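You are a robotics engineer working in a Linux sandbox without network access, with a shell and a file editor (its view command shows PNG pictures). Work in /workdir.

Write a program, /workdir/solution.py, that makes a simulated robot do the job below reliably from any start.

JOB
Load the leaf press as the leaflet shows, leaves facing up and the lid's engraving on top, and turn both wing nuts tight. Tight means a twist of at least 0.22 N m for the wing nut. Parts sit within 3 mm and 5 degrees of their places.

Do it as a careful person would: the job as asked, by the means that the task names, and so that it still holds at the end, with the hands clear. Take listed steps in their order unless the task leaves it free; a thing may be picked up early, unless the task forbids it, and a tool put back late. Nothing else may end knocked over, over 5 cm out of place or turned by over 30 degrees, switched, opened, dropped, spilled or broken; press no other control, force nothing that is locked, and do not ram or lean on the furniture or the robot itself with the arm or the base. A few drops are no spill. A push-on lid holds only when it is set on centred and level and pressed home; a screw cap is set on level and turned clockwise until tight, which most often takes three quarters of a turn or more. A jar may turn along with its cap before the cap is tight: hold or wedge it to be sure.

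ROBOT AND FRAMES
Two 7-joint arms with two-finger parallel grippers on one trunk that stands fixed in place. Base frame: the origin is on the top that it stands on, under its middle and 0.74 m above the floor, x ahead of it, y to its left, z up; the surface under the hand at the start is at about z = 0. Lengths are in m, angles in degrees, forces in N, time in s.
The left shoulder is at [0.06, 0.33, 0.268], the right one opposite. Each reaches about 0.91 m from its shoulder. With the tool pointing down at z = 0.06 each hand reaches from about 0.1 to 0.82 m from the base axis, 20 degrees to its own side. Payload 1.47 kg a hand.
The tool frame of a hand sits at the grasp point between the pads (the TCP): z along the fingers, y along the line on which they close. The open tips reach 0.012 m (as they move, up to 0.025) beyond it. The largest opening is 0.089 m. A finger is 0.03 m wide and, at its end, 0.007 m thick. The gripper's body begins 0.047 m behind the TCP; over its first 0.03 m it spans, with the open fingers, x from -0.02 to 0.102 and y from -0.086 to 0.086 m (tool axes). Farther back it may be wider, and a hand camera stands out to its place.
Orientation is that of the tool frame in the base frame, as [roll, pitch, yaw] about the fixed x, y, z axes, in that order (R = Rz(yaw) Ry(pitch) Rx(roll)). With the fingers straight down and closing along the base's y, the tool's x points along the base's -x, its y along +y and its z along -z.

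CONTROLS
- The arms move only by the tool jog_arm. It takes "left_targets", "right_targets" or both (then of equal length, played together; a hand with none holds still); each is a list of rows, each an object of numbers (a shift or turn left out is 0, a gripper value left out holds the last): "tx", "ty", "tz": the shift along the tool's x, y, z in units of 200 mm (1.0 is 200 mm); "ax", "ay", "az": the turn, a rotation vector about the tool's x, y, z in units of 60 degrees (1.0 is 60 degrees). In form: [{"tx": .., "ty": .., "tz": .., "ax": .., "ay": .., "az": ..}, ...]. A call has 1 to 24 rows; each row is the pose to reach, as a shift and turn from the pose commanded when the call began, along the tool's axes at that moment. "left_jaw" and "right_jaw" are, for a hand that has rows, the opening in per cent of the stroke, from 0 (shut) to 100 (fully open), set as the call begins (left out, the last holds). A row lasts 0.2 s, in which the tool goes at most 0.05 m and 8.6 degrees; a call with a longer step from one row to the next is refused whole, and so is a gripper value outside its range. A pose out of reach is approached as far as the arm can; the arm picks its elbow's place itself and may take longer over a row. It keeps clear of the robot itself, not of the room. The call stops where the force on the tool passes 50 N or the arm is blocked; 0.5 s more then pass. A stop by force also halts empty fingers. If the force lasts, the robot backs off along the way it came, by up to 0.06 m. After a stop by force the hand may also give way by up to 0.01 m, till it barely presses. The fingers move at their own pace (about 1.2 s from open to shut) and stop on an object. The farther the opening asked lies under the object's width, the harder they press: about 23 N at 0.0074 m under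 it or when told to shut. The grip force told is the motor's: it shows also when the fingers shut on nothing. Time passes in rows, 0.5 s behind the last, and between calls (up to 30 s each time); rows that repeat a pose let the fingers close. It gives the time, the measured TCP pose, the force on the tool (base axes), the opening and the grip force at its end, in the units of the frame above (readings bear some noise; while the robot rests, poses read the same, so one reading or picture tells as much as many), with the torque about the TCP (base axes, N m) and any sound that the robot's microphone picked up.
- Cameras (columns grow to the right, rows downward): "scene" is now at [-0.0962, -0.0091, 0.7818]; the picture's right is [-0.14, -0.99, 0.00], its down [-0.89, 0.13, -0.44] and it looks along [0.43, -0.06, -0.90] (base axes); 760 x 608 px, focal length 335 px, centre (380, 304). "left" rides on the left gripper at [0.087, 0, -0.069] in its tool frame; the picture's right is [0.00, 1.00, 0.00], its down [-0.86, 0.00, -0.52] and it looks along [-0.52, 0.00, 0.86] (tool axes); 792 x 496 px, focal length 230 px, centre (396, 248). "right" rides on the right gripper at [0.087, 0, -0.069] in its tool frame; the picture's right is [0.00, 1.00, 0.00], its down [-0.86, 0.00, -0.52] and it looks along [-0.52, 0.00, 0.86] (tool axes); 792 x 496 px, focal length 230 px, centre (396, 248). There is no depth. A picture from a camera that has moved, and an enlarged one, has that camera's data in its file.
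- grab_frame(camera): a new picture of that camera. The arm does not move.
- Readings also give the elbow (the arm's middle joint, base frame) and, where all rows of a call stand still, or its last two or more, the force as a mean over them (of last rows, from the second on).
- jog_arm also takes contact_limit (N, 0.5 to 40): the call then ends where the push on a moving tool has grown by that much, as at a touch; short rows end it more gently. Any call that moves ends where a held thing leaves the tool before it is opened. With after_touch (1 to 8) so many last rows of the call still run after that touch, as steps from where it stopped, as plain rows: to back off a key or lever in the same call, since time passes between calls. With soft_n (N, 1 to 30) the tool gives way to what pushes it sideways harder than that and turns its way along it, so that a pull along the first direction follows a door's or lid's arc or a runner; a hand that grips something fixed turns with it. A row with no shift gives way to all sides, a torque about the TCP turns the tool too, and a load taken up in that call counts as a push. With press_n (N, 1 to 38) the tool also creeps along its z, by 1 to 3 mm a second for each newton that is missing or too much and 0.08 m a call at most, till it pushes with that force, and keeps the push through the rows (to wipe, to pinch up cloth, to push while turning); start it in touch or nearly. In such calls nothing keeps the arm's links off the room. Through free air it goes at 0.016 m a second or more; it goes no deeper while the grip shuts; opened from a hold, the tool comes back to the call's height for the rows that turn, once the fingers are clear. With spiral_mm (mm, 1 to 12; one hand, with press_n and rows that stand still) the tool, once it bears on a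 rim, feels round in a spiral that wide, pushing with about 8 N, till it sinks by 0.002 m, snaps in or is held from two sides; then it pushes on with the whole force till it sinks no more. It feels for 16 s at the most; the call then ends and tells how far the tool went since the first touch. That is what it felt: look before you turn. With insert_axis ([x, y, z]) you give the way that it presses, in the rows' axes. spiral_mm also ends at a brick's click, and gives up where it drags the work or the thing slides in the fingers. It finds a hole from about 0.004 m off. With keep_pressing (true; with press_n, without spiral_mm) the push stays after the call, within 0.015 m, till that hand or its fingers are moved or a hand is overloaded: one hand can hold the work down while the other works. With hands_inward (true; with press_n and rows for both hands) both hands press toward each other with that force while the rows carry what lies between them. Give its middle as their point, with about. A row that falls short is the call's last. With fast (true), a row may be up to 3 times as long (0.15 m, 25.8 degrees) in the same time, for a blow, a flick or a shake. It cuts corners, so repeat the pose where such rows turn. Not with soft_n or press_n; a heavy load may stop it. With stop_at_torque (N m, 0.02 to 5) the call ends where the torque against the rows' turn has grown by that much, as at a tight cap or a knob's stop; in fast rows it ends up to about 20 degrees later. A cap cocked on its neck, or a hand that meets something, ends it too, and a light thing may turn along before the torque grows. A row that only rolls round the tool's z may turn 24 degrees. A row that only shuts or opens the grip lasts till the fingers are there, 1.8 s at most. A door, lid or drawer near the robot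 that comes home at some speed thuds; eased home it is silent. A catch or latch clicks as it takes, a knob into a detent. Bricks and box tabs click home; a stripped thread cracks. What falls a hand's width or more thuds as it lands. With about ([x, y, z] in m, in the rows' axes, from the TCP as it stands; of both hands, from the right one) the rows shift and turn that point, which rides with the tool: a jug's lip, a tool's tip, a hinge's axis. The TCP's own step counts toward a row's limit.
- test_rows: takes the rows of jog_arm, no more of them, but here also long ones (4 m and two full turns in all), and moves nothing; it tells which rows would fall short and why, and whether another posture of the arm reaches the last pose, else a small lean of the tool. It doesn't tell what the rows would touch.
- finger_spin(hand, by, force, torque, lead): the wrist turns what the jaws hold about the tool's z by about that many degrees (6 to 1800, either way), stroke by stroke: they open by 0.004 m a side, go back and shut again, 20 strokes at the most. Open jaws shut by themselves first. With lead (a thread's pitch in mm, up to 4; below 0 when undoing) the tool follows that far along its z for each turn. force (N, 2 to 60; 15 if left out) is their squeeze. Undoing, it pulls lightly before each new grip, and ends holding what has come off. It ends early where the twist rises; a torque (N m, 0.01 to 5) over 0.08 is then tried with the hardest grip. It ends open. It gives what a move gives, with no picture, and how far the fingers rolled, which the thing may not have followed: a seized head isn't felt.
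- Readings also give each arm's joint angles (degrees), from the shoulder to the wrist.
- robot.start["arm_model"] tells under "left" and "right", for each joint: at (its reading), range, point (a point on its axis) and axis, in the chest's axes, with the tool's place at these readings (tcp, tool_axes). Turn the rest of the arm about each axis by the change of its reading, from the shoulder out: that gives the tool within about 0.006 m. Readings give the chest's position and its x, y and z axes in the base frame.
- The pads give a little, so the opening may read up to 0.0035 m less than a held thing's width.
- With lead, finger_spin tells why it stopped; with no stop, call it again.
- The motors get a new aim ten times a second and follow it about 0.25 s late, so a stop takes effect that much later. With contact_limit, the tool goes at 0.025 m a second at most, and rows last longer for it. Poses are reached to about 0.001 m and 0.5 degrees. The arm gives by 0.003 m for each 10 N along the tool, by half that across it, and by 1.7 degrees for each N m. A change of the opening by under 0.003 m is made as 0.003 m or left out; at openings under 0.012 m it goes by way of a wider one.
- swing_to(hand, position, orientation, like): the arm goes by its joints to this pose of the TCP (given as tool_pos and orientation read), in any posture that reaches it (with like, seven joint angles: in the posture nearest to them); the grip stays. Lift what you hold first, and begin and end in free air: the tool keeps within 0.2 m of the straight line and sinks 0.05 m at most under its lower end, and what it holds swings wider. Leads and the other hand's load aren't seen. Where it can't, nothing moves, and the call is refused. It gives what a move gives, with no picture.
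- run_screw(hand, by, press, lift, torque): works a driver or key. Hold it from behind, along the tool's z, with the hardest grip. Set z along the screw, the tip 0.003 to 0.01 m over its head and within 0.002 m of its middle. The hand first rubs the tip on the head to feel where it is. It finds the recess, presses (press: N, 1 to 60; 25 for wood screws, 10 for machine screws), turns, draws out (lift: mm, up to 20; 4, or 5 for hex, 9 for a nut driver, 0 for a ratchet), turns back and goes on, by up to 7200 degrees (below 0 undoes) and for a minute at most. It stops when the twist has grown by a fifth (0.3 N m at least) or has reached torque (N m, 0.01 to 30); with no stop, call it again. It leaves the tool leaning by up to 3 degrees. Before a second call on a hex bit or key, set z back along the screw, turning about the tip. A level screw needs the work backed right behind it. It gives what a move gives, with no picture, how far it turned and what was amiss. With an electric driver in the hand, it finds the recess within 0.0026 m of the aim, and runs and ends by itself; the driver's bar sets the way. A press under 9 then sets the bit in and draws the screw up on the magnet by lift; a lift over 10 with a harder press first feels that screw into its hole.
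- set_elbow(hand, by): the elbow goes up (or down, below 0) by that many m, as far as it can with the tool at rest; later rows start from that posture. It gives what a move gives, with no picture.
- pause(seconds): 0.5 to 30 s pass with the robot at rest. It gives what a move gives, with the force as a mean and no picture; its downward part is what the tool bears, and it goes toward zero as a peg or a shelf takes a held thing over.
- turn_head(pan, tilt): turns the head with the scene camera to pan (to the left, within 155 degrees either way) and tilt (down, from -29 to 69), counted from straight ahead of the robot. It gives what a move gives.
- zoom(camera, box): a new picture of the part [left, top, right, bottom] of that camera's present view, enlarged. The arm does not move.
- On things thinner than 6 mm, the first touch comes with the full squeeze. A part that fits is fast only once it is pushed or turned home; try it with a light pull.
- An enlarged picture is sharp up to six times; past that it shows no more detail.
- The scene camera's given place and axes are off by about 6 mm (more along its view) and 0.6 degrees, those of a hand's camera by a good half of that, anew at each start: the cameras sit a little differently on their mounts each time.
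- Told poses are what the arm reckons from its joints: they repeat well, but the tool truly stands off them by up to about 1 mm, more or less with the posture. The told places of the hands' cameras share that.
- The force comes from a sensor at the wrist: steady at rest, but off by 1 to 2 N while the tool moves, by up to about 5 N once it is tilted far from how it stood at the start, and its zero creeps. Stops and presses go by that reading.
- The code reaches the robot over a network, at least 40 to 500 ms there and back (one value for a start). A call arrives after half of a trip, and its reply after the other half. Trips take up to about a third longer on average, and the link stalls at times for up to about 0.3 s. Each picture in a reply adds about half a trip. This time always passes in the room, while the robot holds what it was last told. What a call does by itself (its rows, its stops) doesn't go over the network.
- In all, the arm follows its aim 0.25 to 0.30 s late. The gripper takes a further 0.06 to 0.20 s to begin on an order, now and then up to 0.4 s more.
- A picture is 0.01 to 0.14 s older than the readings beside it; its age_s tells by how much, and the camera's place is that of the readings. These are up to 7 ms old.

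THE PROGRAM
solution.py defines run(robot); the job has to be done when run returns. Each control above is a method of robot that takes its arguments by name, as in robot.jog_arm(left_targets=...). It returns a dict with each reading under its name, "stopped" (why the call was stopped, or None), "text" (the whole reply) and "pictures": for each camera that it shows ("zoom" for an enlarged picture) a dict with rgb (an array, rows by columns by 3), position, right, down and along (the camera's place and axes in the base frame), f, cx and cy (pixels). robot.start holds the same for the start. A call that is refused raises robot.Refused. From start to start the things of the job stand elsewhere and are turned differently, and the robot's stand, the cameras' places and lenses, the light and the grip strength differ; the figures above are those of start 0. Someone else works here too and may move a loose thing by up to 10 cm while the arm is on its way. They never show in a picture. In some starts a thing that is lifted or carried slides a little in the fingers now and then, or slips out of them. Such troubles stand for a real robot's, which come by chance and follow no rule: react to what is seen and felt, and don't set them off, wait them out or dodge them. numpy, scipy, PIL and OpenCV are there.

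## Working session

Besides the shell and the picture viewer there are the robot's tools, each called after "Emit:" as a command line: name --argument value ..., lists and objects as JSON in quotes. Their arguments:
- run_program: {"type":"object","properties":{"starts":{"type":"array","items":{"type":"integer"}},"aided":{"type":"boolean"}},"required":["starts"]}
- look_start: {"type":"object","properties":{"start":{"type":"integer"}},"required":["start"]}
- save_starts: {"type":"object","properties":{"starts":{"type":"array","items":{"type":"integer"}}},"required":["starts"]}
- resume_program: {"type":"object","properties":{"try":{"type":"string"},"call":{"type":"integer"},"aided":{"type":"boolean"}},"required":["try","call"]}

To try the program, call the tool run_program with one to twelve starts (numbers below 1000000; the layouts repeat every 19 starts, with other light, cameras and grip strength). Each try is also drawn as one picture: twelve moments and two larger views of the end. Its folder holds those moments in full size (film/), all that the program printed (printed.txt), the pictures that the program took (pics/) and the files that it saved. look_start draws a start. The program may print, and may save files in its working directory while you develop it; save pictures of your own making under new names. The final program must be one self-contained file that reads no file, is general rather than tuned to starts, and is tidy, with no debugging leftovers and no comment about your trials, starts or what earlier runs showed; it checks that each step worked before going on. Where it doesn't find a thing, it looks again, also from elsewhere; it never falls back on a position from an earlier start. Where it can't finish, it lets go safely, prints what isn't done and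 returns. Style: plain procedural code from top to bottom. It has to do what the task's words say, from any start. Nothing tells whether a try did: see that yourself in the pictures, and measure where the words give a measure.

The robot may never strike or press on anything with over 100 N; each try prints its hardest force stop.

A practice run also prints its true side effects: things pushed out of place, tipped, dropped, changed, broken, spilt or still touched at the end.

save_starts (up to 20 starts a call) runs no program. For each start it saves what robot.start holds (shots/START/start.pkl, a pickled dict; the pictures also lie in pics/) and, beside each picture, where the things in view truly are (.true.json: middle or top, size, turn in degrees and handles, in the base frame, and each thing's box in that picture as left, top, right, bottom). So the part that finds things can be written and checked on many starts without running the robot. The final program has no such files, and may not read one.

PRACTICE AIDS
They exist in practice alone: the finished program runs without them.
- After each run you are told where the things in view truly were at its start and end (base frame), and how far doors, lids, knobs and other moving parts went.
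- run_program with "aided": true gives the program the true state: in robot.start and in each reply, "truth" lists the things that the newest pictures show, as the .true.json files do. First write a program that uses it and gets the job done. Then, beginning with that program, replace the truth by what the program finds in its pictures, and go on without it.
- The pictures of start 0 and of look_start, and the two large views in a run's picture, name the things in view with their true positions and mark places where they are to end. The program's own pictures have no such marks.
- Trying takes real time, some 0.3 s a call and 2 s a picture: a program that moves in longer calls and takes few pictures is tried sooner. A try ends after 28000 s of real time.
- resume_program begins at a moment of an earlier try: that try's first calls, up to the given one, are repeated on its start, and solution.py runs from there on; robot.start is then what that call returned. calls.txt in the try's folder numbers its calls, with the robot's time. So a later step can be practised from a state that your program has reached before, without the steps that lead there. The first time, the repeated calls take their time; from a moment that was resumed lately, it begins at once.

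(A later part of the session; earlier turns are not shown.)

```bash
cd /workdir/my; cat parts/h_stock.py parts/i_handle.py
```

```text
# ---------------------------------------------------------------- where things are

def loose(kind):
    return [thing for thing in state["things"] if thing["kind"] == kind]


def missing(kind):
    return len(loose(kind)) < state["needed"].count(kind)


def forget(thing):
    state["things"] = [other for other in state["things"] if other is not thing]
    state["searched"].discard(thing["kind"])


def lost(thing):
    forget(thing)
    return Trouble(f"the {thing['kind']} isn't where it was")


def level(at, axes):
    return {"at": np.array(at, float), "axes": turn("z", heading(axes[:, 0]))}


def lean_of(thing):
    return np.degrees(np.arccos(np.clip(thing["axes"][2, 2], -1, 1)))


def stack_top():
    return offset(loose("base")[0], UP * state["stack"])


def gap_to(plate, point):
    """How far a point lies outside a plate, seen from above."""
    return np.linalg.norm(np.maximum(np.abs(to_local(level(plate["at"], plate["axes"]), point)[:2]) - (LENGTH / 2, WIDTH / 2), 0))


def overviews():
    """Views of the whole table, from one place after another."""
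    middle = state["board"]["at"][1] if "board" in state else -0.15
    for hand, x, y, z, yaw in (("right", 0.42, -0.04, 0.46, 180), ("left", 0.42, 0.12, 0.46, 180),
                               ("right", 0.27, 0.0, 0.42, -90), ("left", 0.24, 0.08, 0.42, 90), ("right", 0.36, -0.15, 0.42, 180)):
        use(hand)
        pose = with_eye_at(hand, [x, middle + y, z], yaw)
        if reachable(hand, route(hand, pose)):
            travel(hand, pose, FULL_OPENING)
            views = [photo(hand)]
            width, height = 2 * views[0]["centre"]
            boxes = [np.array([left, top, left + 0.38, top + 0.38]) * [width, height, width, height] for left in (0.13, 0.49) for top in (0, 0.24)]
            yield views + [photo(hand, box) for box in boxes]


def find_leaflet(views):
    """The line along which the leaflet stands: the nearest long white edge beyond the board."""
    best = (0.3, level(state["board"]["at"] * [1, 1, 0] + [0.17, 0, 0], np.eye(3)))
    for yaw in np.arange(-6, 6.1, 0.5):
        frame = level(state["board"]["at"] * [1, 1, 0] + [0.21, 0, 0], turn("z", yaw))
        points = from_local(frame, grid(np.zeros(3), (0.055, 0.12), 0.001))
        white = colour_masks(top_view(views, points))["plain"].mean(1)
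        for index in range(10, len(white) - 6):
            score = white[index:index + 6].mean() - white[index - 10:index - 1].mean() - 0.004 * index
            if score > best[0]:
                best = (score, dict(frame, at=points[index, points.shape[1] // 2]))
    return best[1]


def on_ground(views, place):
    """Whether mostly board or wood lies round a place, short of the leaflet and off the robot's feet."""
    masks = colour_masks(top_view(views, grid(place, 0.034, 0.002)))
    ground = np.maximum(masks["teal"], 2 * masks["wood"]) > 0.5
    feet = [np.hypot(*(place[:2] - foot)) for foot in (*SHOULDER.values(), (0, 0))]
    return ground.mean() > 0.42 and min(feet) > 0.085 and to_local(state["leaflet"], place)[0] < -0.005


def sightings(views, kind):
    """What may be a thing of this kind in views of the whole table, the likeliest first."""
    middle, half = state["board"]["at"] * [1, 1, 0] - [0.035, 0, 0], (0.24, 0.44)
    on_lid = [stack_top()] if state["top"] == "lid" and loose("base") else []
    if kind == "nut":
        found = find_nut_spots(views, middle + 0.012 * UP, half)
        found += [spot for lid in on_lid for spot in find_nut_spots(views, lid["at"] + 0.008 * UP, 0.1)
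                  if gap_to(lid, spot["at"]) == 0 and np.linalg.norm(spot["at"] - lid["at"]) < 0.055]
        return sorted((spot for spot in found if on_ground(views, spot["at"])), key=lambda spot: -spot["score"])[:6]
    if kind == "washer":
        found = find_washers(views, middle + 0.02 * UP, half)
        found += [spot for lid in on_lid for spot in find_washers(views, lid["at"] + WASHER_THICK * UP, 0.1) if gap_to(lid, spot["at"]) == 0]
        return sorted((spot for spot in found if spot["score"] > 0.55 and on_ground(views, spot["at"])), key=lambda spot: -spot["score"])
    found = []
    for height in (0.022, 0.06):
        if height not in views[0]:
            views[0][height] = find_plates(views, middle + height * UP, half)
        found += [plate for plate in views[0][height] if plate["kind"] == (state["top"] if kind == "base" else kind)
                  and to_local(state["leaflet"], plate["at"])[0] < 0]
    if kind != "base":
        found = [dict(plate, at=along_ray(camera(views[0])["at"], plate["at"], max(plate["at"][2], RISER_TOP + THICK[kind]))) for plate in found]
    return [dict(plate, kind=kind) for plate in sorted(found, key=lambda plate: -plate["score"])]


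def is_known(thing, eye):
    """Whether a sighting is only another look at something already noted."""
    def distance_to(point):
        return np.linalg.norm(along_ray(eye, point, thing["at"][2]) - thing["at"])

    for other in state["things"]:
        distance = distance_to(other["at"])
        if other["kind"] == thing["kind"] and distance < 0.02:
            return True
        if thing["kind"] in ("nut", "washer"):
            if other["kind"] == "washer" and distance < 0.017:
                return True
            if other["kind"] in ("red", "yellow", "green", "felt") and gap_to(other, thing["at"]) == 0:
                return True
            if other["kind"] == "base" and min(distance_to(tip - drop * UP) for tip in bolt_tips(other) for drop in (0, 0.01, 0.02, 0.03)) < 0.017:
                return True
    return False


def take_stock(kinds):
    """Looks over the table for the missing things of these kinds, unless that has just been in vain."""
    kinds = [kind for kind in dict.fromkeys(kinds) if missing(kind) and kind not in state["searched"]]
    for views in overviews() if kinds else ():
        state["board"] = find_board(views) or state["board"]
        if "seen" not in state["leaflet"]:
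            state["leaflet"] = dict(find_leaflet(views), seen=True)
        for kind in filter(missing, kinds):
            for thing in sightings(views, kind):
                if missing(kind) and not is_known(thing, camera(views[0])["at"]):
                    state["things"].append(thing)
                    try:
                        if kind in ("base", "nut"):
                            examine(thing)
                    except Trouble:
                        forget(thing)
        if not any(map(missing, kinds)):
            break
    state["searched"].update(filter(missing, kinds))


def find(kind):
    """The loose things of a kind, of which there has to be one."""
    if not loose(kind):
        state["searched"].discard(kind)
    take_stock([kind])
    if not loose(kind):
        raise Trouble(f"can't find the {kind}")
    return loose(kind)


def examine(thing, hand=None):
    """Measures a thing's pose from close by, with the other hand if this one gets no view. A thing that isn't there is forgotten."""
    measure = {"base": examine_press, "washer": examine_washer, "nut": examine_nut}.get(thing["kind"], examine_plate)
    hand = hand or hands_for(thing["at"])[0]
    try:
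        measure(hand, thing)
    except NoView:
        measure(other_than(hand), thing)


def in_place(view, plate, beyond, way):
    """Whether a view shows the part of a plate's outline that lies beyond a point where it is expected."""
    shape = outline(LENGTH, WIDTH)
    shape = shape[(from_local(plate, shape[:, :3]) - beyond) @ way > 0]
    return support(view, fit_outline([view], plate, shape, (0.003,), (0.002, 0.002, 0.001, 0.01, 0.01, 0.02)), shape, 0.002) >= 0.3


def fit_plate(view, found, heights):
    """The exact pose of a plate found in a view, or None. Lying level at one of the heights is likelier than leaning."""
    shape, eye, reaches = outline(LENGTH, WIDTH), camera(view)["at"], (0.009, 0.005, 0.003, 0.0015)

    def merit(plate):
        return plate["support"] + min(support(view, plate, shape[shape[:, 0] * end > 0], 0.0015) for end in (-1, 1))

    guesses = [dict(found, at=along_ray(eye, found["at"], height)) for height in heights]
    best = max((fit_level([view], guess, shape, reaches) for guess in guesses), key=merit)
    free = fit_outline([view], found, shape, reaches, (0.02, 0.02, 0.015, 0.1, 0.1, 0.2))
    if (lean_of(free) > 2.5 or abs(free["at"][2] - best["at"][2]) > 0.003) and merit(free) > max(merit(best) + 0.2, 1.0):
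        best = free
    state["dbg"] = merit(best)
    return {"at": best["at"], "axes": best["axes"]} if merit(best) > 0.75 else None


def plate_in_view(hand, plate, kind, heights, yaws=range(0, 360, 30)):
    """Looks at the place of a plate, from a second side if its edges are unclear, and returns its pose, or None."""
    whole, eyes = from_local(plate, [(x, y, 0) for x in (-0.108, 0.108) for y in (-0.04, 0.04)]), []
    for _ in range(2):
        look_down_on(hand, plate["at"], 0.23, 0.05, eyes, yaws, whole)
        view = close_up(hand, plate["at"], 0.13)
        found = [seen for seen in find_plates([view], plate["at"], 0.16) if seen["kind"] == kind and np.linalg.norm(seen["at"] - plate["at"]) < 0.045]
        fitted = found and fit_plate(view, found[0], heights)
        if fitted or not found:
            return fitted or None
        eyes.append(camera(view)["at"])
    return None


def examine_plate(hand, plate):
    floors = [0, BOARD_TOP, RISER_TOP] + [stack_top()["at"][2] for press in loose("base") if gap_to(press, plate["at"]) == 0]
    found = plate_in_view(hand, plate, plate["kind"], THICK[plate["kind"]] + np.array(floors))
    if found is None:
        raise lost(plate)
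    plate.update(found)


def bolt_from_above(hand, tip):
    look_down_on(hand, tip, 0.15)
    return find_bolt(close_up(hand, tip, 0.012), tip, 0.005, 0.1)


def examine_press(hand, press):
    """Finds the press by the outline of its top plate, and exactly by the tips of its free bolts."""
    heights, on_board = THICK["base"] + state["stack"] + np.array([0, BOARD_TOP]), floor_height(press["at"]) > 0
    yaws = [90 * SIDE[hand] + change for change in (0, -45, 45)] if on_board else range(0, 360, 30)
    top = plate_in_view(hand, dict(press, at=np.r_[press["at"][:2], heights[int(on_board)]]), state["top"], heights, yaws)
    if top is not None:
        press.update(at=top["at"] - state["stack"] * top["axes"][:, 2], axes=top["axes"] @ turn("z", 180 * (top["axes"][1, 0] < 0)))
    elif "seen_by" not in press:
        raise lost(press)
    tips, free = bolt_tips(press), [end for end in (0, 1) if end not in state["nuts_on"]]
    found = {end: find_bolt(close_up(hand, tips[end], 0.012), tips[end], 0.004, 0.07) for end in free}
    found = {end: bolt_from_above(hand, tips[end]) if tip is None else tip for end, tip in found.items()}
    seen = [end for end, tip in found.items() if tip is not None]
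    if len(seen) < (max(len(free), 1) if top is None else state["top"] in ("base", "felt")):
        raise lost(press)
    if len(seen) == 2:
        if abs(np.linalg.norm(found[1] - found[0]) - BOLT_SPACING) > 0.003:
            raise lost(press)
        press["axes"] = turn("z", heading(found[1] - found[0]) - heading(tips[1] - tips[0])) @ press["axes"]
    if seen:
        press["at"] = press["at"] + np.mean([found[end] - bolt_tips(press)[end] for end in seen], 0)
    press["seen_by"] = hand


def washer_in_view(hand, place):
    """Looks straight down at a place and returns the pose of the washer there, or None."""
    look_down_on(hand, place, 0.17)
    views = [close_up(hand, place, 0.03)]
    found = [washer for washer in find_washers(views, place, 0.03) if washer["score"] > 0.45]
    if not found:
        return None
    rim = np.array([(WASHER_SIZE / 2 * x, WASHER_SIZE / 2 * y, 0, x, y, 0) for x, y, _ in (turn("z", angle)[:, 0] for angle in range(0, 360, 6))])
    found = fit_level(views, found[0], rim, (0.0015, 0.0008))
    return {"at": found["at"], "axes": np.eye(3)}


def examine_washer(hand, washer):
    pegs = from_local(state["board"], [(-0.095, y, 0.009) for y in (-0.026, 0.026)])
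    on_peg = np.hypot(*(pegs - washer["at"])[:, :2].T).min() < 0.012
    floor = stack_top()["at"][2] if washer["at"][2] > 0.045 else pegs[0, 2] if on_peg else floor_height(washer["at"])
    found = washer_in_view(hand, np.r_[washer["at"][:2], floor + WASHER_THICK])
    if found is None:
        raise lost(washer)
    washer.update(found)


def examine_nut(hand, nut):
    """Looks at a nut's place from three sides."""
    floors = floor_height(grid(nut["at"], 0.022, 0.022)) if nut["at"][2] < 0.045 else stack_top()["at"][2:]
    place, views = np.r_[nut["at"][:2], floors.mean() + 0.007], []
    for _ in range(3):
        look_down_on(hand, place, 0.25, avoid=[camera(view)["at"] for view in views])
        views.append(close_up(hand, place, 0.04))
    found = fit_nut(views, place, (floors.min(), floors.max()))
    taken = any(np.linalg.norm(other["at"] - found["at"]) < 0.012 for other in state["things"] if other is not nut)
    if taken or found["score"] < 50:
        raise lost(nut)
    nut.update(found)


def prepare(hand):
    """Balances the colours of a hand's camera and finds how it sits, from the plates on that hand's side."""
    for eye in ((0.42, -0.19, 0.46), (0.42, -0.05, 0.46), (0.4, -0.3, 0.46)):
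        use(hand)
        pose = with_eye_at(hand, np.add(eye, (0, 0.15 if hand == "left" else 0, 0)), 180)
        if not reachable(hand, route(hand, pose)):
            continue
        travel(hand, pose, FULL_OPENING)
        view = photo(hand)
        balance_colours(view)
        board = find_board([view])
        if board is None:
            continue
        state.update(board=board, turning_line=board["at"][0] + 0.03, leaflet=level(board["at"] * [1, 1, 0] + [0.17, 0, 0], np.eye(3)))
        places = riser_places()[(SIDE[hand] + 1) // 2::2]
        plates = [dict(plate, at=np.r_[plate["at"][:2], RISER_TOP + THICK[plate["kind"]]])
                  for plate in find_plates([view], places[1] + 0.006 * UP, (0.17, 0.14))
                  if plate["kind"] != "base" and np.hypot(*(places - plate["at"])[:, :2].T).min() < 0.02]
        if len(plates) < 2:
            continue
        views = []
        for x, y, z, yaw in ((0.03, 0, 0.26, 180), (0.05, -0.1, 0.26, 90), (0.03, 0.07, 0.26, 25),
                             (0.03, -0.02, 0.14, 25), (0.07, 0.05, 0.14, 90), (0.03, -0.08, 0.14, 180)):
            travel(hand, pointing_down(np.r_[places[1, :2] + [x, y * SIDE[hand]], z], yaw * SIDE[hand]))
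            views.append(photo(hand))
        if calibrate(views, plates) > 0.3:
            return
    raise Trouble(f"can't find the board and its plates with the {hand} camera")


# ---------------------------------------------------------------- picking up and setting down

def first_in_reach(hand, options, tries=30):
    """The cheapest option whose poses, one after the other, the arm can reach from where it is. After mishaps chance has a say."""
    def cost(option):
        return option.get("cost", 0) + crowding(option["poses"][-1]) + state["random"].uniform(0, state["mishaps"])

    options = [option for option in options if crowding(option["poses"][-1]) < 2]
    if options:
        use(hand)
    for option in sorted(options, key=cost)[:tries]:
        goals = []
        for pose in option["poses"]:
            goals += route(hand, pose, start=goals[-1] if goals else None)
        if reachable(hand, goals):
            return option
    return None


def descend(hand, pose):
    """Comes down to just short of a pose, watching for a touch, and lines up there."""
    if jog(hand, path(hand, [backed_off(pose, 0.03), backed_off(pose, 0.006)]), contact_limit=6):
        raise Trouble(f"the {hand} hand met something on its way down")
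    align(hand, backed_off(pose, 0.006), 0.001)


def hover_over(pose):
    above = backed_off(pose, 0.03)
    return offset(above, UP * max(CARRY_HEIGHT - above["at"][2], 0))


def pick(hand, thing, grip):
    """Takes a thing. A grip tells the pose, the opening before, the width expected, the squeeze and whether the floor is close."""
    pose, way = grip["poses"][0], grip["poses"][0]["axes"][:, 2]
    travel(hand, hover_over(pose), grip["opening"])
    top = stack_top() if thing["kind"] == "base" else thing
    if thing["kind"] in THICK and not in_place(photo(hand), top, pose["at"], pose["axes"][:, 0]):
        raise Trouble(f"the {thing['kind']} has moved")
    descend(hand, pose)
    growth = fingertip(max(grip["squeeze"], 0.02)) - fingertip(grip["opening"])
    depth = (pose["at"] - tool(hand)["at"]) @ way
    touched = feel(hand, way * (depth + (growth + 0.002 if grip["on_floor"] else 0)), 3)
    if (pose["at"] - tool(hand)["at"]) @ way > (0.002 if touched else 0.003):
        raise Trouble(f"the fingers don't get down round the {thing['kind']}")
    if touched:
        jog(hand, [backed_off(tool(hand), growth + 0.0008)] * 4)
    state["held"] = {"hand": hand, "thing": thing, "back": tool(hand), "opening": grip["opening"]}
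    set_jaws(hand, grip["squeeze"])
    if not (still_held() and grip["least"] < state[hand + "_opening"] < grip["width"] + 0.003):
        set_jaws(hand, grip["opening"])
        state["held"] = None
        raise Trouble(f"the fingers missed the {thing['kind']}")
    pose = tool(hand)
    state["held"].update(at=to_local(pose, thing["at"]) * [1, 0, 1], axes=pose["axes"].T @ thing["axes"])


def still_held():
    hand = state["held"]["hand"]
    if state[hand + "_gripper_force"] < 1.5:
        control("pause", seconds=0.6)  # soft felt may throw the fingers back for a moment
    return state[hand + "_gripper_force"] > 1 and state[hand + "_opening"] > 0.0015


def held_thing():
    """The held thing as it stands now."""
    held, pose = state["held"], tool(state["held"]["hand"])
    return dict(held["thing"], at=from_local(pose, held["at"]), axes=pose["axes"] @ held["axes"])


def tool_for(place):
    """The tool's pose that brings the held thing to a place."""
    axes = place["axes"] @ state["held"]["axes"].T
    return {"at": place["at"] - axes @ state["held"]["at"], "axes": axes}


def carry(hand, pose, height=CARRY_HEIGHT):
    travel(hand, pose, height=height)
    if not still_held():
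        raise Trouble(f"the {state['held']['thing']['kind']} slipped out")


def release(hand):
    held = state["held"]
    held["thing"].update(held_thing())
    set_jaws(hand, held["opening"])
    state["held"] = None
    move(hand, [backed_off(tool(hand), 0.03) if lean_of(tool(hand)) > 135 else offset(tool(hand), 0.05 * UP)])


def set_down(hand, pose, height=CARRY_HEIGHT):
    """Carries the held thing over a place, lowers it till it touches and lets go."""
    above = offset(pose, UP * max(height - pose["at"][2], 0.008))
    carry(hand, above, above["at"][2])
    if not (jog(hand, path(hand, [offset(pose, 0.008 * UP)]), contact_limit=6) or feel(hand, -0.014 * UP, 3)):
        feel(hand, -0.06 * UP, 3)
    jog(hand, [offset(tool(hand), 0.0005 * UP)] * 2)
    release(hand)


def low_carry(hand, pose):
    """The least height at which the hand and what it holds pass over everything on the way to a pose."""
    start, thing = tool(hand), held_thing()
    load = to_local(start, top_points(thing))
    bottom = thing["at"][2] - (THICK["base"] if thing["kind"] == "base" else NUT_SPAN / 2)
    points = np.r_[obstacles(start["at"], state["held"]["thing"]), obstacles(pose["at"], state["held"]["thing"])]
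    points = points[(points[:, 2] < 0.1) & (to_local(state["leaflet"], points)[:, 0] < 0)]
    height = max(start["at"][2], pose["at"][2]) + 0.008
    for step in path(hand, route(hand, pose, height), 0.01, 5):
        local = to_local(step, points)[:, :2]
        under = np.all((local > load[:, :2].min(0) - 0.008) & (local < load[:, :2].max(0) + 0.008), 1)
        height = max(height, start["at"][2] + np.max(points[under, 2], initial=0) - bottom + 0.008,
                     step["at"][2] - room(step, points, state["held"]["opening"], margin=0.008) + 0.005)
    return height


def recover():
    """Puts back what is still in the fingers after a mishap, and takes both hands aside."""
    held = state["held"]
    if held:
        try:
            if still_held():
                set_down(held["hand"], held["back"])
        except Trouble:
            if still_held():
                raise
    if state["held"]:
        forget(held["thing"])
        state["held"] = None
    for hand in SIDE:
        if tool(hand)["at"][2] < CARRY_HEIGHT - 0.005:
            set_jaws(hand, max(state[hand + "_opening"], 0.03))
            move(hand, [hover_over(tool(hand))])
    for hand in SIDE:
        try:
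            park(hand)
        except Trouble as trouble:
            print(f"The {hand} hand stays where it is: {trouble}.")


def plate_grips(hand, plate):
    """Grips across a plate's width that leave room for the gripper and the plate's near end in view."""
    kind, points, options = plate["kind"], obstacles(plate["at"], plate), []
    depth = THICK[kind] + {"base": -0.003, "felt": 0.0}.get(kind, 0.002)
    for flip in (0, 180):
        for along in (0, -0.02, 0.02, -0.04, 0.04):
            for tilt in (0, 12, 24, 34):
                axes = plate["axes"] @ turn("z", flip) @ turn("y", 180 + tilt)
                tips = from_local(plate, [along, 0, 0.008 * np.sin(np.radians(tilt)) - depth])
                pose = backed_off({"at": tips, "axes": axes}, fingertip(WIDTH))
                spare = room(pose, points, 0.068, WIDTH) - 0.0008
                pose = backed_off(pose, max(-spare, 0))
                end = max(to_local(pose, from_local(plate, [(-0.1, 0, -0.012), (0.1, 0, -0.012)])) - state["camera"][hand], key=lambda end: end[0])
                if depth + spare > 0.0035 and (kind == "base" or end[0] < 0.17 * end[2]):
                    options.append({"poses": [pose], "opening": 0.068, "width": WIDTH, "least": 0.044,
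                                    "squeeze": 0.049 if kind == "felt" else 0.051, "on_floor": spare < 0.001,
                                    "cost": abs(along) / 0.02 + tilt / 10 + abs(wrist_angle(hand, pose)) / 150 - min(spare, 0) / 0.002})
    return options


def nut_grip(nut, points, yaw, tilt, roll, shift):
    """The deepest grip on a nut with the tool turned so, or None. In a grip that isn't sure the nut may turn or slide as the pads close."""
    pose = pointing_down(nut["at"], yaw, tilt, roll)
    x, y, z = to_local(pose, top_points(nut)).T
    width = np.ptp(y)
    opening = width + 0.011
    pose["at"] = from_local(pose, [shift, (y.max() + y.min()) / 2, z.max() + 0.001 - fingertip(width)])
    spare = room(pose, points, opening, width - 0.002, 0.0015) - 0.0004
    pose = backed_off(pose, max(-spare, 0))
    local = to_local(pose, top_points(nut))
    near = local[(np.abs(local[:, 0]) < 0.016) & (local[:, 2] < fingertip(width) + 0.002)]
    local = local[(np.abs(local[:, 0]) < 0.0135) & (local[:, 2] < fingertip(width) - 0.0018)]
    if len(local) < 30:
        return None
    on_slope = np.ptp(local[:, 1]) < max(0.9 * width, np.ptp(near[:, 1]) - 0.0008)
    sides = local[local[:, 1] > local[:, 1].max() - 0.0007], local[local[:, 1] < local[:, 1].min() + 0.0007]
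    bite = min(fingertip(width) - side[:, 2].min() for side in sides)
    shifts = cv2.convexHull(np.float32((sides[0][:, None] - sides[1])[..., ::2].reshape(-1, 2) / np.ptp(local[:, 1])))
    slant = np.degrees(np.arctan(max(-cv2.pointPolygonTest(shifts, (0, 0), True), 0)))  # of the line between the pads' touches
    askew = np.degrees(np.arccos(min(np.abs(pose["axes"][:, 1] @ nut["axes"]).max(), 1)))
    rolls = 1.5 * (lean_of(nut) < 105) * abs(pose["axes"][:, 1] @ nut["axes"][:, 0])
    return {"poses": [pose], "opening": opening, "width": width + 0.002, "least": 0.0025, "squeeze": 0.0, "on_floor": spare < 0.002,
            "sure": slant < 20 and not on_slope,
            "cost": slant / 5 + askew / 20 + rolls + 6 * (1 - len(local) / len(NUT)) * on_slope - min(bite, 0.005) / 0.0012 + (abs(tilt) + abs(roll)) / 25}


def pinches(nut, points):
    """Grips of the left hand on the wing tips of a nut that lies on them, with the camera on the wings' side."""
    yaw = heading(nut["axes"][:, 0]) + 90
    yaw += 180 * (turn("z", yaw)[:, 0] @ nut["axes"][:, 2] > 0)
    grips = [nut_grip(nut, points, yaw, 0, roll, shift) for shift in (0.0095, 0.007) for roll in (0, -12, 12)]
    return [dict(grip, least=0.031) for grip in grips if grip and grip["sure"] and grip["width"] > 0.033]


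def tip_over(hand, nut):
    """With the fingertips astride its hub, tips a nut that would roll onto its wings. False if there is no room for that."""
    yaw, floor = heading(nut["axes"][:, 2]), top_points(nut)[:, 2].min()
    outward, points = turn("z", yaw)[:, 0], obstacles(nut["at"], nut)
    start = np.r_[nut["at"][:2], floor + 0.012 + fingertip(0.02)] + 0.0165 * outward
    stroke = 0.009 * (0.9 * outward - UP)
    poses = [pointing_down(start, yaw + flip) for flip in (180, 0)]
    option = first_in_reach(hand, [{"poses": [pose]} for pose in poses
                                   if min(room(pose, points, 0.02, 0.02), room(offset(pose, stroke), points, 0.02, 0.02)) > 0])
    if option is None:
        return False
    travel(hand, hover_over(option["poses"][0]), 0.02)
    descend(hand, option["poses"][0])
    feel(hand, start - tool(hand)["at"], 3, 0.003)
    feel(hand, stroke, 3)
    move(hand, [hover_over(tool(hand))])
    return True


def move_nut(nut, keep_clear):
    """Lays a nut on a free spot of the board, turned so that it is easy to stand up from there."""
    points, span, grips = obstacles(nut["at"], nut), heading(nut["axes"][:, 0]), []
    for change, tilt, roll in product(range(0, 360, 15), (0, -12, 15, -24, 30, -34, 45), (0, -13, 13, -26, 26)):
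        found = [nut_grip(nut, points, span + change, tilt, roll, shift) for shift in (0, -0.005, 0.005, -0.009, 0.009, 0.012 * np.sign(tilt))]
        grips += sorted(filter(None, found), key=lambda grip: (not grip["sure"], grip["cost"]))[:1]
    for sure, hand in product((True, False), hands_for(nut["at"])):
        grip = first_in_reach(hand, [dict(grip, cost=grip["cost"] + abs(wrist_angle(hand, grip["poses"][0])) / 300)
                                     for grip in grips if grip["sure"] == sure], 80)
        if grip:
            break
    else:
        raise Trouble("neither hand can get at a wing nut")
    pick(hand, nut, grip)
    points = np.r_[obstacles(state["board"]["at"], nut), keep_clear]
    spots = from_local(state["board"], grid(np.zeros(3), (0.12, 0.2), 0.01).reshape(-1, 3))
    clear = KDTree(points[points[:, 2] > 0.012, :2]).query(spots[:, :2])[0]
    rise, options = nut["at"][2] - top_points(nut)[:, 2].min(), []
    too_far = np.maximum(np.hypot(*(spots[:, :2] - SHOULDER["left"]).T) - 0.62, 0)
    for spot in spots[np.argsort(0.05 * np.linalg.norm(spots - state["board"]["at"], axis=1) + too_far - np.minimum(clear, 0.06))[:60:4]]:
        points = np.r_[obstacles(spot, nut), keep_clear]
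        for wings in range(0, 360, 30):
            place = dict(nut, at=spot + rise * UP, axes=turn("z", wings - heading(nut["axes"][:, 2])) @ nut["axes"])
            pose = tool_for(place)
            if room(offset(pose, 0.009 * UP), points, grip["opening"], margin=0.006) > 0:
                later = room(pointing_down(spot + 0.03 * UP, wings + 180), points, 0.046, margin=0.01) > 0
                options.append({"poses": [pose], "cost": len(options) / 60 + abs(wrap(wings + 60)) / 180 + 2 * (not later)})
    option = first_in_reach(hand, options)
    if option is None:
        raise Trouble("there is no room to lay a wing nut down")
    set_down(hand, option["poses"][0], low_carry(hand, option["poses"][0]))
```

```bash
cd /workdir/my; cat parts/j_job.py
```

```text
# ---------------------------------------------------------------- the steps of the job

def in_the_way(press):
    """The nuts and plates that lie on or close beside the press at some place."""
    def on_risers(thing):
        return thing["kind"] != "nut" and np.hypot(*(riser_places() - thing["at"])[:, :2].T).min() < 0.02 and \
            abs(thing["axes"][:, 0] @ state["board"]["axes"][:, 0]) < 0.15

    return [thing for thing in state["things"] if thing["kind"] not in ("base", "washer") and not on_risers(thing)
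            and min(gap_to(press, point) for point in top_points(thing)[::5]) < (0.022 if thing["kind"] == "nut" else 0.012)]


def place_press():
    """Sees to it that the press stands along the board's free middle, with nothing beside it."""
    for _ in range(6):
        take_stock(state["needed"])
        press, board = find("base")[0], state["board"]
        x, y, _ = to_local(board, press["at"])
        good = -0.03 < x < 0.07 and abs(y) < 0.02 and abs(press["axes"][:, 0] @ board["axes"][:, 0]) < 0.25 and lean_of(press) < 2
        places = [dict(press, cost=-1)] if good else []
        if not (good and state["stack"]):
            places += [dict(press, at=from_local(board, [x, 0, THICK["base"]]), axes=board["axes"] @ turn("z", 90), cost=abs(x - 0.02) * 10)
                       for x in np.arange(-0.02, 0.061, 0.01)]
        place = min(places, key=lambda place: place["cost"] + 2 * len(in_the_way(place)))
        plates = [thing for thing in in_the_way(press) + in_the_way(place) if thing["kind"] != "nut"]
        if plates:
            move_plate(plates[0], [{"at": at + UP * THICK[plates[0]["kind"]], "axes": board["axes"] @ turn("z", 90)} for at in riser_places()
                                   if all(gap_to(other, at) > 0.03 for other in state["things"] if other["kind"] in THICK and other is not plates[0])])
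        elif in_the_way(place):
            nut = max(in_the_way(place), key=lambda nut: gap_to(press, nut["at"]))
            examine(nut)
            move_nut(nut, top_points(place))
        elif place["cost"] >= 0:
            examine(press, move_plate(press, [place]))
        else:
            return
    raise Trouble("the press doesn't stand clear")


def plan_plate_pick(plate):
    """Looks at a plate and returns a hand and a grip for it."""
    examine(plate)
    for hand in hands_for(plate["at"]):
        grip = first_in_reach(hand, plate_grips(hand, plate), 50)
        if grip:
            return hand, grip
    raise Trouble(f"neither hand can get at the {plate['kind']}")


def move_plate(plate, places):
    """Lays a plate, or the press, at the handiest of some places, and tells which hand did it."""
    hand, grip = plan_plate_pick(plate)
    pick(hand, plate, grip)
    poses = [tool_for(dict(place, axes=place["axes"] @ turn("z", flip))) for place in places for flip in (0, 180)]
    option = first_in_reach(hand, [{"poses": [pose], "cost": 10 * np.linalg.norm(pose["at"] - plate["at"])
                                    + abs(wrist_angle(hand, pose) - state[hand + "_joint angles"][6]) / 180} for pose in poses])
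    if option is None:
        raise Trouble(f"no place for the {plate['kind']} is in reach")
    pose = option["poses"][0]
    set_down(hand, pose, low_carry(hand, pose) if plate["kind"] == "base" else CARRY_HEIGHT)
    return hand


def measure_held_plate(hand, holes):
    """Finds how the plate sits in the fingers from its edges, and from its near hole while that is empty. Returns the picture."""
    width, height = 2 * state["lens"][hand][2]
    view = photo(hand, (0.21 * width, 0, 0.79 * width, 0.58 * height))
    shape, plate = outline(LENGTH, WIDTH, holes), held_thing()
    if plate["kind"] == "felt":
        shape[:, 1] *= (state[hand + "_opening"] + 0.0005) / WIDTH  # the squeeze narrows it all along
    shape = shape[to_local(tool(hand), from_local(plate, shape[:, :3]))[:, 0] > 0.025]
    plate = fit_outline([view], plate, shape, (0.007, 0.004, 0.002, 0.0008), (0.006, 0.006, 0.002, 0.05, 0.05, 0.05))
    if support(view, plate, shape, 0.0008) < 0.35:
        raise Trouble(f"the {plate['kind']} doesn't sit in the fingers as it should")
    state["held"].update(at=to_local(tool(hand), plate["at"]), axes=tool(hand)["axes"].T @ plate["axes"])
    return view


def search_pattern(pose):
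    """The pose itself, then poses a little beside it."""
    shifts = sorted(((x, y) for x in range(-3, 4) for y in range(-1, 2)), key=lambda shift: np.hypot(shift[0], 1.2 * shift[1]))
    return [offset(pose, turn("z", yaw_of(pose)) @ [0.001 * x, 0.001 * y, 0]) for x, y in shifts[:17]]


def slip_over_bolts(hand, place):
    """From the place at which the held thing would rest on the bolts' tips, feels its way down past them."""
    for trial in search_pattern(place):
        start = offset(tool_for(trial), 0.003 * UP)
        carry(hand, start, 0)
        align(hand, start)
        feel(hand, -0.012 * UP, 3)
        if held_thing()["kind"] in THICK:
            measure_held_plate(hand, holes=False)
        thing = held_thing()
        if thing["at"][2] < place["at"][2] - 0.0045 and lean_of(thing) < 3.5:
            return
        move(hand, [offset(tool(hand), UP * (place["at"][2] + 0.004 + 0.0015 * lean_of(thing) - thing["at"][2]))])
    raise Trouble(f"the {state['held']['thing']['kind']} doesn't go over the bolts")


def lower_to(hand, height):
    """Lowers the held thing along the bolts till it lies with its top at a height."""
    drop = held_thing()["at"][2] - height
    if drop > 0.008:
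        feel(hand, UP * (0.005 - drop), 8, 0.003)
    feel(hand, UP * (height - 0.001 - held_thing()["at"][2]), 3)
    if held_thing()["at"][2] > height + 0.008:
        raise Trouble(f"the {state['held']['thing']['kind']} sticks on the bolts")
    release(hand)


def lay_plate(kind):
    """Puts a plate of this kind over the bolts, and returns it."""
    take_stock(state["needed"])
    press = find("base")[0]
    for plate in find(kind):
        if gap_to(press, plate["at"]) == 0:
            examine(plate)
            if np.linalg.norm(to_local(stack_top(), plate["at"]) - THICK[kind] * UP) < 0.003 and abs(plate["axes"][:, 0] @ press["axes"][:, 1]) < 0.03:
                return plate  # it has slipped from the fingers right into its place
    place_press()
    press, plate = find("base")[0], min(find(kind), key=lambda plate: plate["at"][1])
    hand, grip = plan_plate_pick(plate)
    if press["seen_by"] != hand:
        examine(press, hand)
    use(hand)
    pick(hand, plate, grip)
    press["seen_by"] = None
    tips = bolt_tips(press)
    places = [{"at": tips.mean(0) + THICK[kind] * UP, "axes": press["axes"] @ turn("z", flip)} for flip in (0, 180)]
    place = min(places, key=lambda place: abs(wrap(yaw_of(tool_for(place)) - 90 * SIDE[hand])))
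    ahead = -turn("z", yaw_of(tool_for(place)))[:, 0]
    near = max(tips, key=lambda tip: tip @ ahead)
    sight = near - from_local(tool_for(place), state["camera"][hand])
    hidden = (0.008 + THICK[kind]) * max(sight @ ahead / -sight[2] + 0.3, 0)
    carry(hand, offset(tool_for(place), 0.008 * UP - (0.028 + hidden) * ahead))
    seen = find_bolt(measure_held_plate(hand, holes=True), near, 0.003, 0.16)
    if seen is None:
        raise Trouble("the press isn't where it was")
    slip_over_bolts(hand, offset(place, seen - near))
    lower_to(hand, stack_top()["at"][2] + THICK[kind])
    return plate


def load_layer(number):
    """Lays a layer, unless that has been done, and sees that it lies flat on the others with both bolts through it."""
    kind = LAYERS[number - 1]
    if state["stack"] < sum(THICK[layer] for layer in LAYERS[:number]) - 0.001:
        forget(lay_plate(kind))
        state["needed"].remove(kind)
        state.update(top=kind, stack=state["stack"] + THICK[kind])
    press = find("base")[0]
    examine(press, min(SIDE, key=lambda hand: tool(hand)["at"][2]))
    if lean_of(press) > 2:
        raise Trouble(f"the {kind} doesn't lie flat")


def hand_for_bolt(end):
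    return "left" if from_shoulder("left", bolt_tips(find("base")[0])[end])[0] < 0.69 else "right"


def free_bolt(hand, end):
    """The tip of a bolt, seen from straight above."""
    press = loose("base")[0]
    for _ in range(2):
        seen = bolt_from_above(hand, bolt_tips(press)[end])
        if seen is not None:
            press["at"] = press["at"] + seen - bolt_tips(press)[end]
            return seen
        examine_press(hand, press)
    raise Trouble("can't make out the bolt")


def pick_washer(washer, hands):
    """Takes a washer by its rim with the first of the hands that can, and tells which that is."""
    for hand in hands:
        examine(washer, hand)
        points, grips = obstacles(washer["at"], washer), []
        for yaw in heading(stack_top()["axes"][:, 0]) + np.arange(0, 360, 15):
            for shift in (0, -0.008, 0.008):
                pose = pointing_down(washer["at"] + UP * (fingertip(WASHER_SIZE) - WASHER_THICK - 0.001) + shift * turn("z", yaw)[:, 0], yaw)
                spare = room(pose, points, 0.034, WASHER_SIZE) - 0.0004
                if spare > -0.002:
                    grips.append({"poses": [backed_off(pose, max(-spare, 0))], "opening": 0.034, "width": WASHER_SIZE, "least": 0.019, "squeeze": 0.0,
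                                  "on_floor": spare < 0.001, "cost": abs(wrap(yaw - yaw_of(tool(hand)))) / 100 + 2 * bool(shift)})
        grip = first_in_reach(hand, grips)
        if grip:
            pick(hand, washer, grip)
            state["held"]["back"] = tool_for({"at": stack_top()["at"] + WASHER_THICK * UP, "axes": held_thing()["axes"]})
            return hand
    raise Trouble("neither hand can get at a washer")


def lay_washer(hand, end):
    washer = max(find("washer"), key=lambda washer: (washer["at"][2] > 0.045, from_shoulder("right", washer["at"])[0]))
    first = pick_washer(washer, (hand, other_than(hand)))
    if first != hand:
        set_down(first, state["held"]["back"])
        pick_washer(washer, (hand,))
    place = {"at": free_bolt(hand, end) + WASHER_THICK * UP, "axes": held_thing()["axes"]}
    carry(hand, offset(tool_for(place), 0.01 * UP))
    slip_over_bolts(hand, place)
    lower_to(hand, stack_top()["at"][2] + WASHER_THICK)
    forget(washer)


def washer_on_bolt(hand, end):
    """Looks whether a washer lies round a bolt. One that lies beside the bolt is noted."""
    seat = np.r_[bolt_tips(loose("base")[0])[end][:2], stack_top()["at"][2] + WASHER_THICK]
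    seen = washer_in_view(hand, seat)
    if seen is not None and np.linalg.norm(seen["at"] - seat) > 0.004:
        state["things"].append(dict(seen, kind="washer"))
        return False
    return seen is not None


def load_washer(end):
    """Lays a washer on a bolt. One that has slipped from the fingers may be there already."""
    hand = hand_for_bolt(end)
    if not (missing("washer") and washer_on_bolt(hand, end)):
        lay_washer(hand, end)
        if not washer_on_bolt(hand, end):
            raise Trouble("the washer doesn't lie round its bolt")
    state["needed"].remove("washer")


def stand_up(nut):
    """Pinches a nut by its wing tips and, with the left hand tilted nearly level, stands it on the lid. False if it can't be pinched so."""
    grip = first_in_reach("left", pinches(nut, obstacles(nut["at"], nut)))
    if grip is None:
        return False
    pick("left", nut, grip)
    spot, options = from_local(stack_top(), [-0.012, 0.005, 0]), []
    distance, bearing = from_shoulder("left", spot)
    before = np.r_[SHOULDER["left"], CARRY_HEIGHT] + min(distance, 0.62) * turn("z", bearing)[:, 0]
    for tilt in (86, 83, 80, 77):
        for yaw in (135, 128, 142, 121, 150):
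            pose = pointing_down(spot, yaw, tilt)
            body = to_local(tool("left"), top_points(held_thing())) @ pose["axes"].T
            pose["at"] = spot - np.r_[body[:, :2].mean(0), body[:, 2].min()]
            options.append({"poses": [pointing_down(before, yaw), pose]})
    option = first_in_reach("left", options)
    if option is None:
        raise Trouble("the left hand can't be tilted over the lid")
    carry("left", option["poses"][0])
    set_down("left", option["poses"][1])
    move("left", option["poses"][:1])
    return True


def over_wings(hand, nut):
    """The pose in which the fingers close on the flats of an upright nut's wings, with room in the wrist to turn it clockwise."""
    poses = [pointing_down(nut["at"] + NUT_GRIP_HEIGHT * UP, heading(nut["axes"][:, 0]) + flip) for flip in (0, 180)]
    return min(poses, key=lambda pose: abs(wrist_angle(hand, pose) - 70 * SIDE[hand]))


def come_round_nut(hand, pose):
    travel(hand, hover_over(pose), NUT_OPENING)
    descend(hand, pose)
    if feel(hand, UP * (pose["at"][2] - tool(hand)["at"][2]), 3):
        raise Trouble("a finger came down on the wing nut")


def close_on_wings(hand):
    if not 0.002 < set_jaws(hand, 0) < 0.005:
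        set_jaws(hand, NUT_OPENING)
        raise Trouble("the fingers didn't close on the wings")


def pick_upright(hand, nut):
    """Centres an upright nut under the hand by a pinch on its tips, then takes it by the wings. False if there is no room for that."""
    flats, points = over_wings(hand, nut), obstacles(nut["at"], nut)
    turning = [dict(flats, axes=turn("z", angle) @ flats["axes"]) for angle in (-90, -60, -30, 0)]
    if min(room(pose, points, NUT_OPENING) for pose in turning) < 0.001 or not first_in_reach(hand, [{"poses": turning[::3]}]):
        return False
    come_round_nut(hand, turning[0])
    span = set_jaws(hand, NUT_SPAN - 0.004)
    gripped = state[hand + "_gripper_force"] > 2
    set_jaws(hand, NUT_OPENING)
    if not gripped or abs(span - NUT_SPAN) > 0.002:
        raise Trouble("the wing nut isn't between the fingers")
    jog(hand, [dict(tool(hand), axes=tool(hand)["axes"] @ turn("z", -15 * min(row, 6))) for row in range(1, 9)])
    close_on_wings(hand)
    pose = tool(hand)
    state["held"] = {"hand": hand, "thing": nut, "back": pose, "opening": NUT_OPENING,
                     "at": np.array([0, 0, pose["at"][2] - nut["at"][2]]), "axes": pose["axes"].T @ level(nut["at"], pose["axes"])["axes"]}
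    return True


def twist(hand, angle, count, sink=0.0, **options):
    """Turns the hand clockwise about its own axis, and lowers its aim, in so many rows. A loaded arm stretches, so the aim draws in a little."""
    start = tool(hand)
    way = -UP - 0.15 * turn("z", from_shoulder(hand, start["at"])[1])[:, 0]
    return jog(hand, [{"at": start["at"] + way * sink * part, "axes": start["axes"] @ turn("z", angle * part)}
                      for part in np.arange(1, count + 1) / count], **options)


def start_nut(hand, end):
    """Sets the held nut on a bolt and turns it a little under a light push, till a light pull shows that the thread holds it."""
    tip = free_bolt(hand, end)
    pose = pointing_down(tip + UP * (NUT_HEIGHT / 2 + state["held"]["at"][2]), from_shoulder(hand, tip)[1] + 270)
    carry(hand, offset(pose, 0.02 * UP))
    for trial in search_pattern(pose):
        start = offset(trial, 0.012 * UP)
        carry(hand, start, 0)
        align(hand, start)
        unloaded = control("pause", seconds=0.6)[hand + "_ft_force"][2]
        if feel(hand, -0.016 * UP, 3):
            twist(hand, 0, 2, 0.002)
            twist(hand, 15, 2)
            twist(hand, 0, 3, -0.006)
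            pull = unloaded - control("pause", seconds=0.6)[hand + "_ft_force"][2]
            if pull > 1:
                twist(hand, 0, 3, 0.0035)
                set_jaws(hand, NUT_OPENING)
                forget(state["held"]["thing"])
                state["held"] = None
                state["needed"].remove("nut")
                state["nuts_on"][end] = 15.0
                move(hand, [over_wings(hand, {"at": nut_middle(loose("base")[0], end), "axes": turn("z", yaw_of(tool(hand)))})])
                close_on_wings(hand)
                return
        move(hand, [offset(tool(hand), UP * (start["at"][2] - tool(hand)["at"][2]))])
    raise Trouble("the wing nut doesn't take the thread")


def tighten(hand, unloaded):
    """Presses on a seated nut, turns it on in small steps and tells whether the twist grew to that of a tight one."""
    twist(hand, 0, 2, 2 * PRESS_DEPTH)
    for _ in range(15):
        twist(hand, 1.2, 2)
        tight = state[hand + "_wrist_torque"][2] - unloaded >= TIGHT
        if tight:
            break
    twist(hand, 0, 2, -2 * PRESS_DEPTH)
    return tight


def run_down(hand, end):
    """Turns the nut between the fingers clockwise, half a turn a grip, till it is tight. Pressing down keeps the press from turning along."""
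    grip, unloaded = tool(hand), state[hand + "_wrist_torque"][2]
    while state["nuts_on"][end] < FREE_TURN + 3 * 360:
        parts = 1 if state["nuts_on"][end] < FREE_TURN - 300 else 2
        stroke = min(180, SIDE[hand] * state[hand + "_joint angles"][6] + 160)
        twist(hand, 0, 2, parts * PRESS_DEPTH)
        seated = any(twist(hand, stroke / parts, 11 * parts, stop_at_torque=SEATED) for _ in range(parts))
        if seated:
            tight = tighten(hand, unloaded)
        else:
            twist(hand, 0, 2, -parts * PRESS_DEPTH)
        turned = (yaw_of(grip) - yaw_of(tool(hand)) + 90) % 360 - 90
        state["nuts_on"][end] += turned
        set_jaws(hand, NUT_OPENING)
        unloaded = state[hand + "_wrist_torque"][2]
        if seated and tight:
            move(hand, [hover_over(tool(hand))])
            if state["nuts_on"][end] < FREE_TURN - 360:
                raise Trouble("the wing nut jams before it is down")
            return
        grip = over_wings(hand, {"at": grip["at"] - UP * (NUT_GRIP_HEIGHT + PITCH * turned / 360), "axes": turn("z", yaw_of(tool(hand)))})
        move(hand, [grip])
        close_on_wings(hand)
    raise Trouble("the wing nut doesn't get tight")


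def take_nut_on_bolt(hand, end):
    """Looks whether a nut is on a bolt, and if so closes the fingers on its wings."""
    middle = nut_middle(loose("base")[0], end)
    look_down_on(hand, middle, 0.15)
    wings = find_wings(close_up(hand, middle, 0.03), middle)
    if (wings is None) == (end in state["nuts_on"]):
        if wings is None:
            del state["nuts_on"][end]
            state["needed"].append("nut")
        else:
            state["nuts_on"][end] = 0.0
            state["needed"].remove("nut")
    if wings is not None:
        come_round_nut(hand, over_wings(hand, {"at": middle, "axes": turn("z", wings)}))
        close_on_wings(hand)
    return wings is not None


def fetch_nut(hand):
    """Gets a loose nut upright into a hand: by way of a free spot if need be, onto its wing tips, then onto its foot."""
    tipped = None
    for _ in range(8):
        nut = min(find("nut"), key=lambda nut: (lean_of(nut) > 30, np.linalg.norm(nut["at"] - stack_top()["at"])))
        in_reach = from_shoulder("left", nut["at"])[0] < 0.69
        looking = hand if lean_of(nut) < 30 else "left" if in_reach else "right"
        examine(nut, looking)
        lean = lean_of(nut)
        if lean < 30 and looking != hand:
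            continue
        if lean < 30 and pick_upright(hand, nut):
            return
        if 65 < lean < 105 and in_reach and tipped is not nut and tip_over("left", nut):
            tipped = nut
        elif not (105 <= lean < 122 and in_reach and stand_up(nut)):
            tipped = None
            move_nut(nut, np.zeros((0, 3)))
    raise Trouble("the wing nut doesn't stand up")


def load_nut(end):
    """Screws a nut onto a bolt. After a mishap it may be on the bolt already."""
    examine(find("base")[0], hand_for_bolt(end))
    hand = hand_for_bolt(end)
    if not ((end in state["nuts_on"] or missing("nut")) and take_nut_on_bolt(hand, end)):
        fetch_nut(hand)
        start_nut(hand, end)
    run_down(hand, end)


def persist(step, *arguments):
    """Does a step, and after a mishap does it again."""
    state["mishaps"] = 0
    while True:
        try:
            return step(*arguments)
        except Trouble as trouble:
            state["mishaps"] += 1
            if state["mishaps"] > 7:
                raise
            print(f"Trying again: {trouble}.")
            recover()


def begin(robot):
    state.clear()
    state.update(robot.start, robot=robot, things=[], held=None, top="base", stack=0.0, nuts_on={}, searched=set(), turning_line=0.32,
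                 needed=[*LAYERS, "washer", "washer", "base", "nut", "nut"], random=np.random.default_rng(0),
                 gain={}, mount={}, camera={}, lens={})
    for hand in SIDE:
        picture, pose = robot.start["pictures"][hand], tool(hand)
        state["gain"][hand], state["mount"][hand] = np.ones(3), np.zeros(6)
        state["camera"][hand] = to_local(pose, picture["position"])
        state["lens"][hand] = (pose["axes"].T @ np.column_stack([picture["right"], picture["down"], picture["along"]]),
                               picture["f"], np.array([picture["cx"], picture["cy"]]))


def run(robot):
    begin(robot)
    steps = [("set up the left camera", prepare, "left"), ("set up the right camera", prepare, "right")]
    steps += [(f"lay layer {number} ({kind})", load_layer, number) for number, kind in enumerate(LAYERS, 1)]
    steps += [(f"lay the {side} washer", load_washer, end) for end, side in enumerate(("right", "left"))]
    steps += [(f"screw on the {side} wing nut", load_nut, end) for end, side in enumerate(("right", "left"))]
    for done, (_, step, argument) in enumerate(steps):
        try:
            persist(step, argument)
        except Trouble as trouble:
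            print(f"Stopped: {trouble}. Not done: " + "; ".join(name for name, _, _ in steps[done:]) + ".")
            break
    else:
        print("The leaf press is loaded and both wing nuts are tight.")
    try:
        recover()
    except Trouble as trouble:
        print(f"Couldn't get a hand clear: {trouble}.")
```

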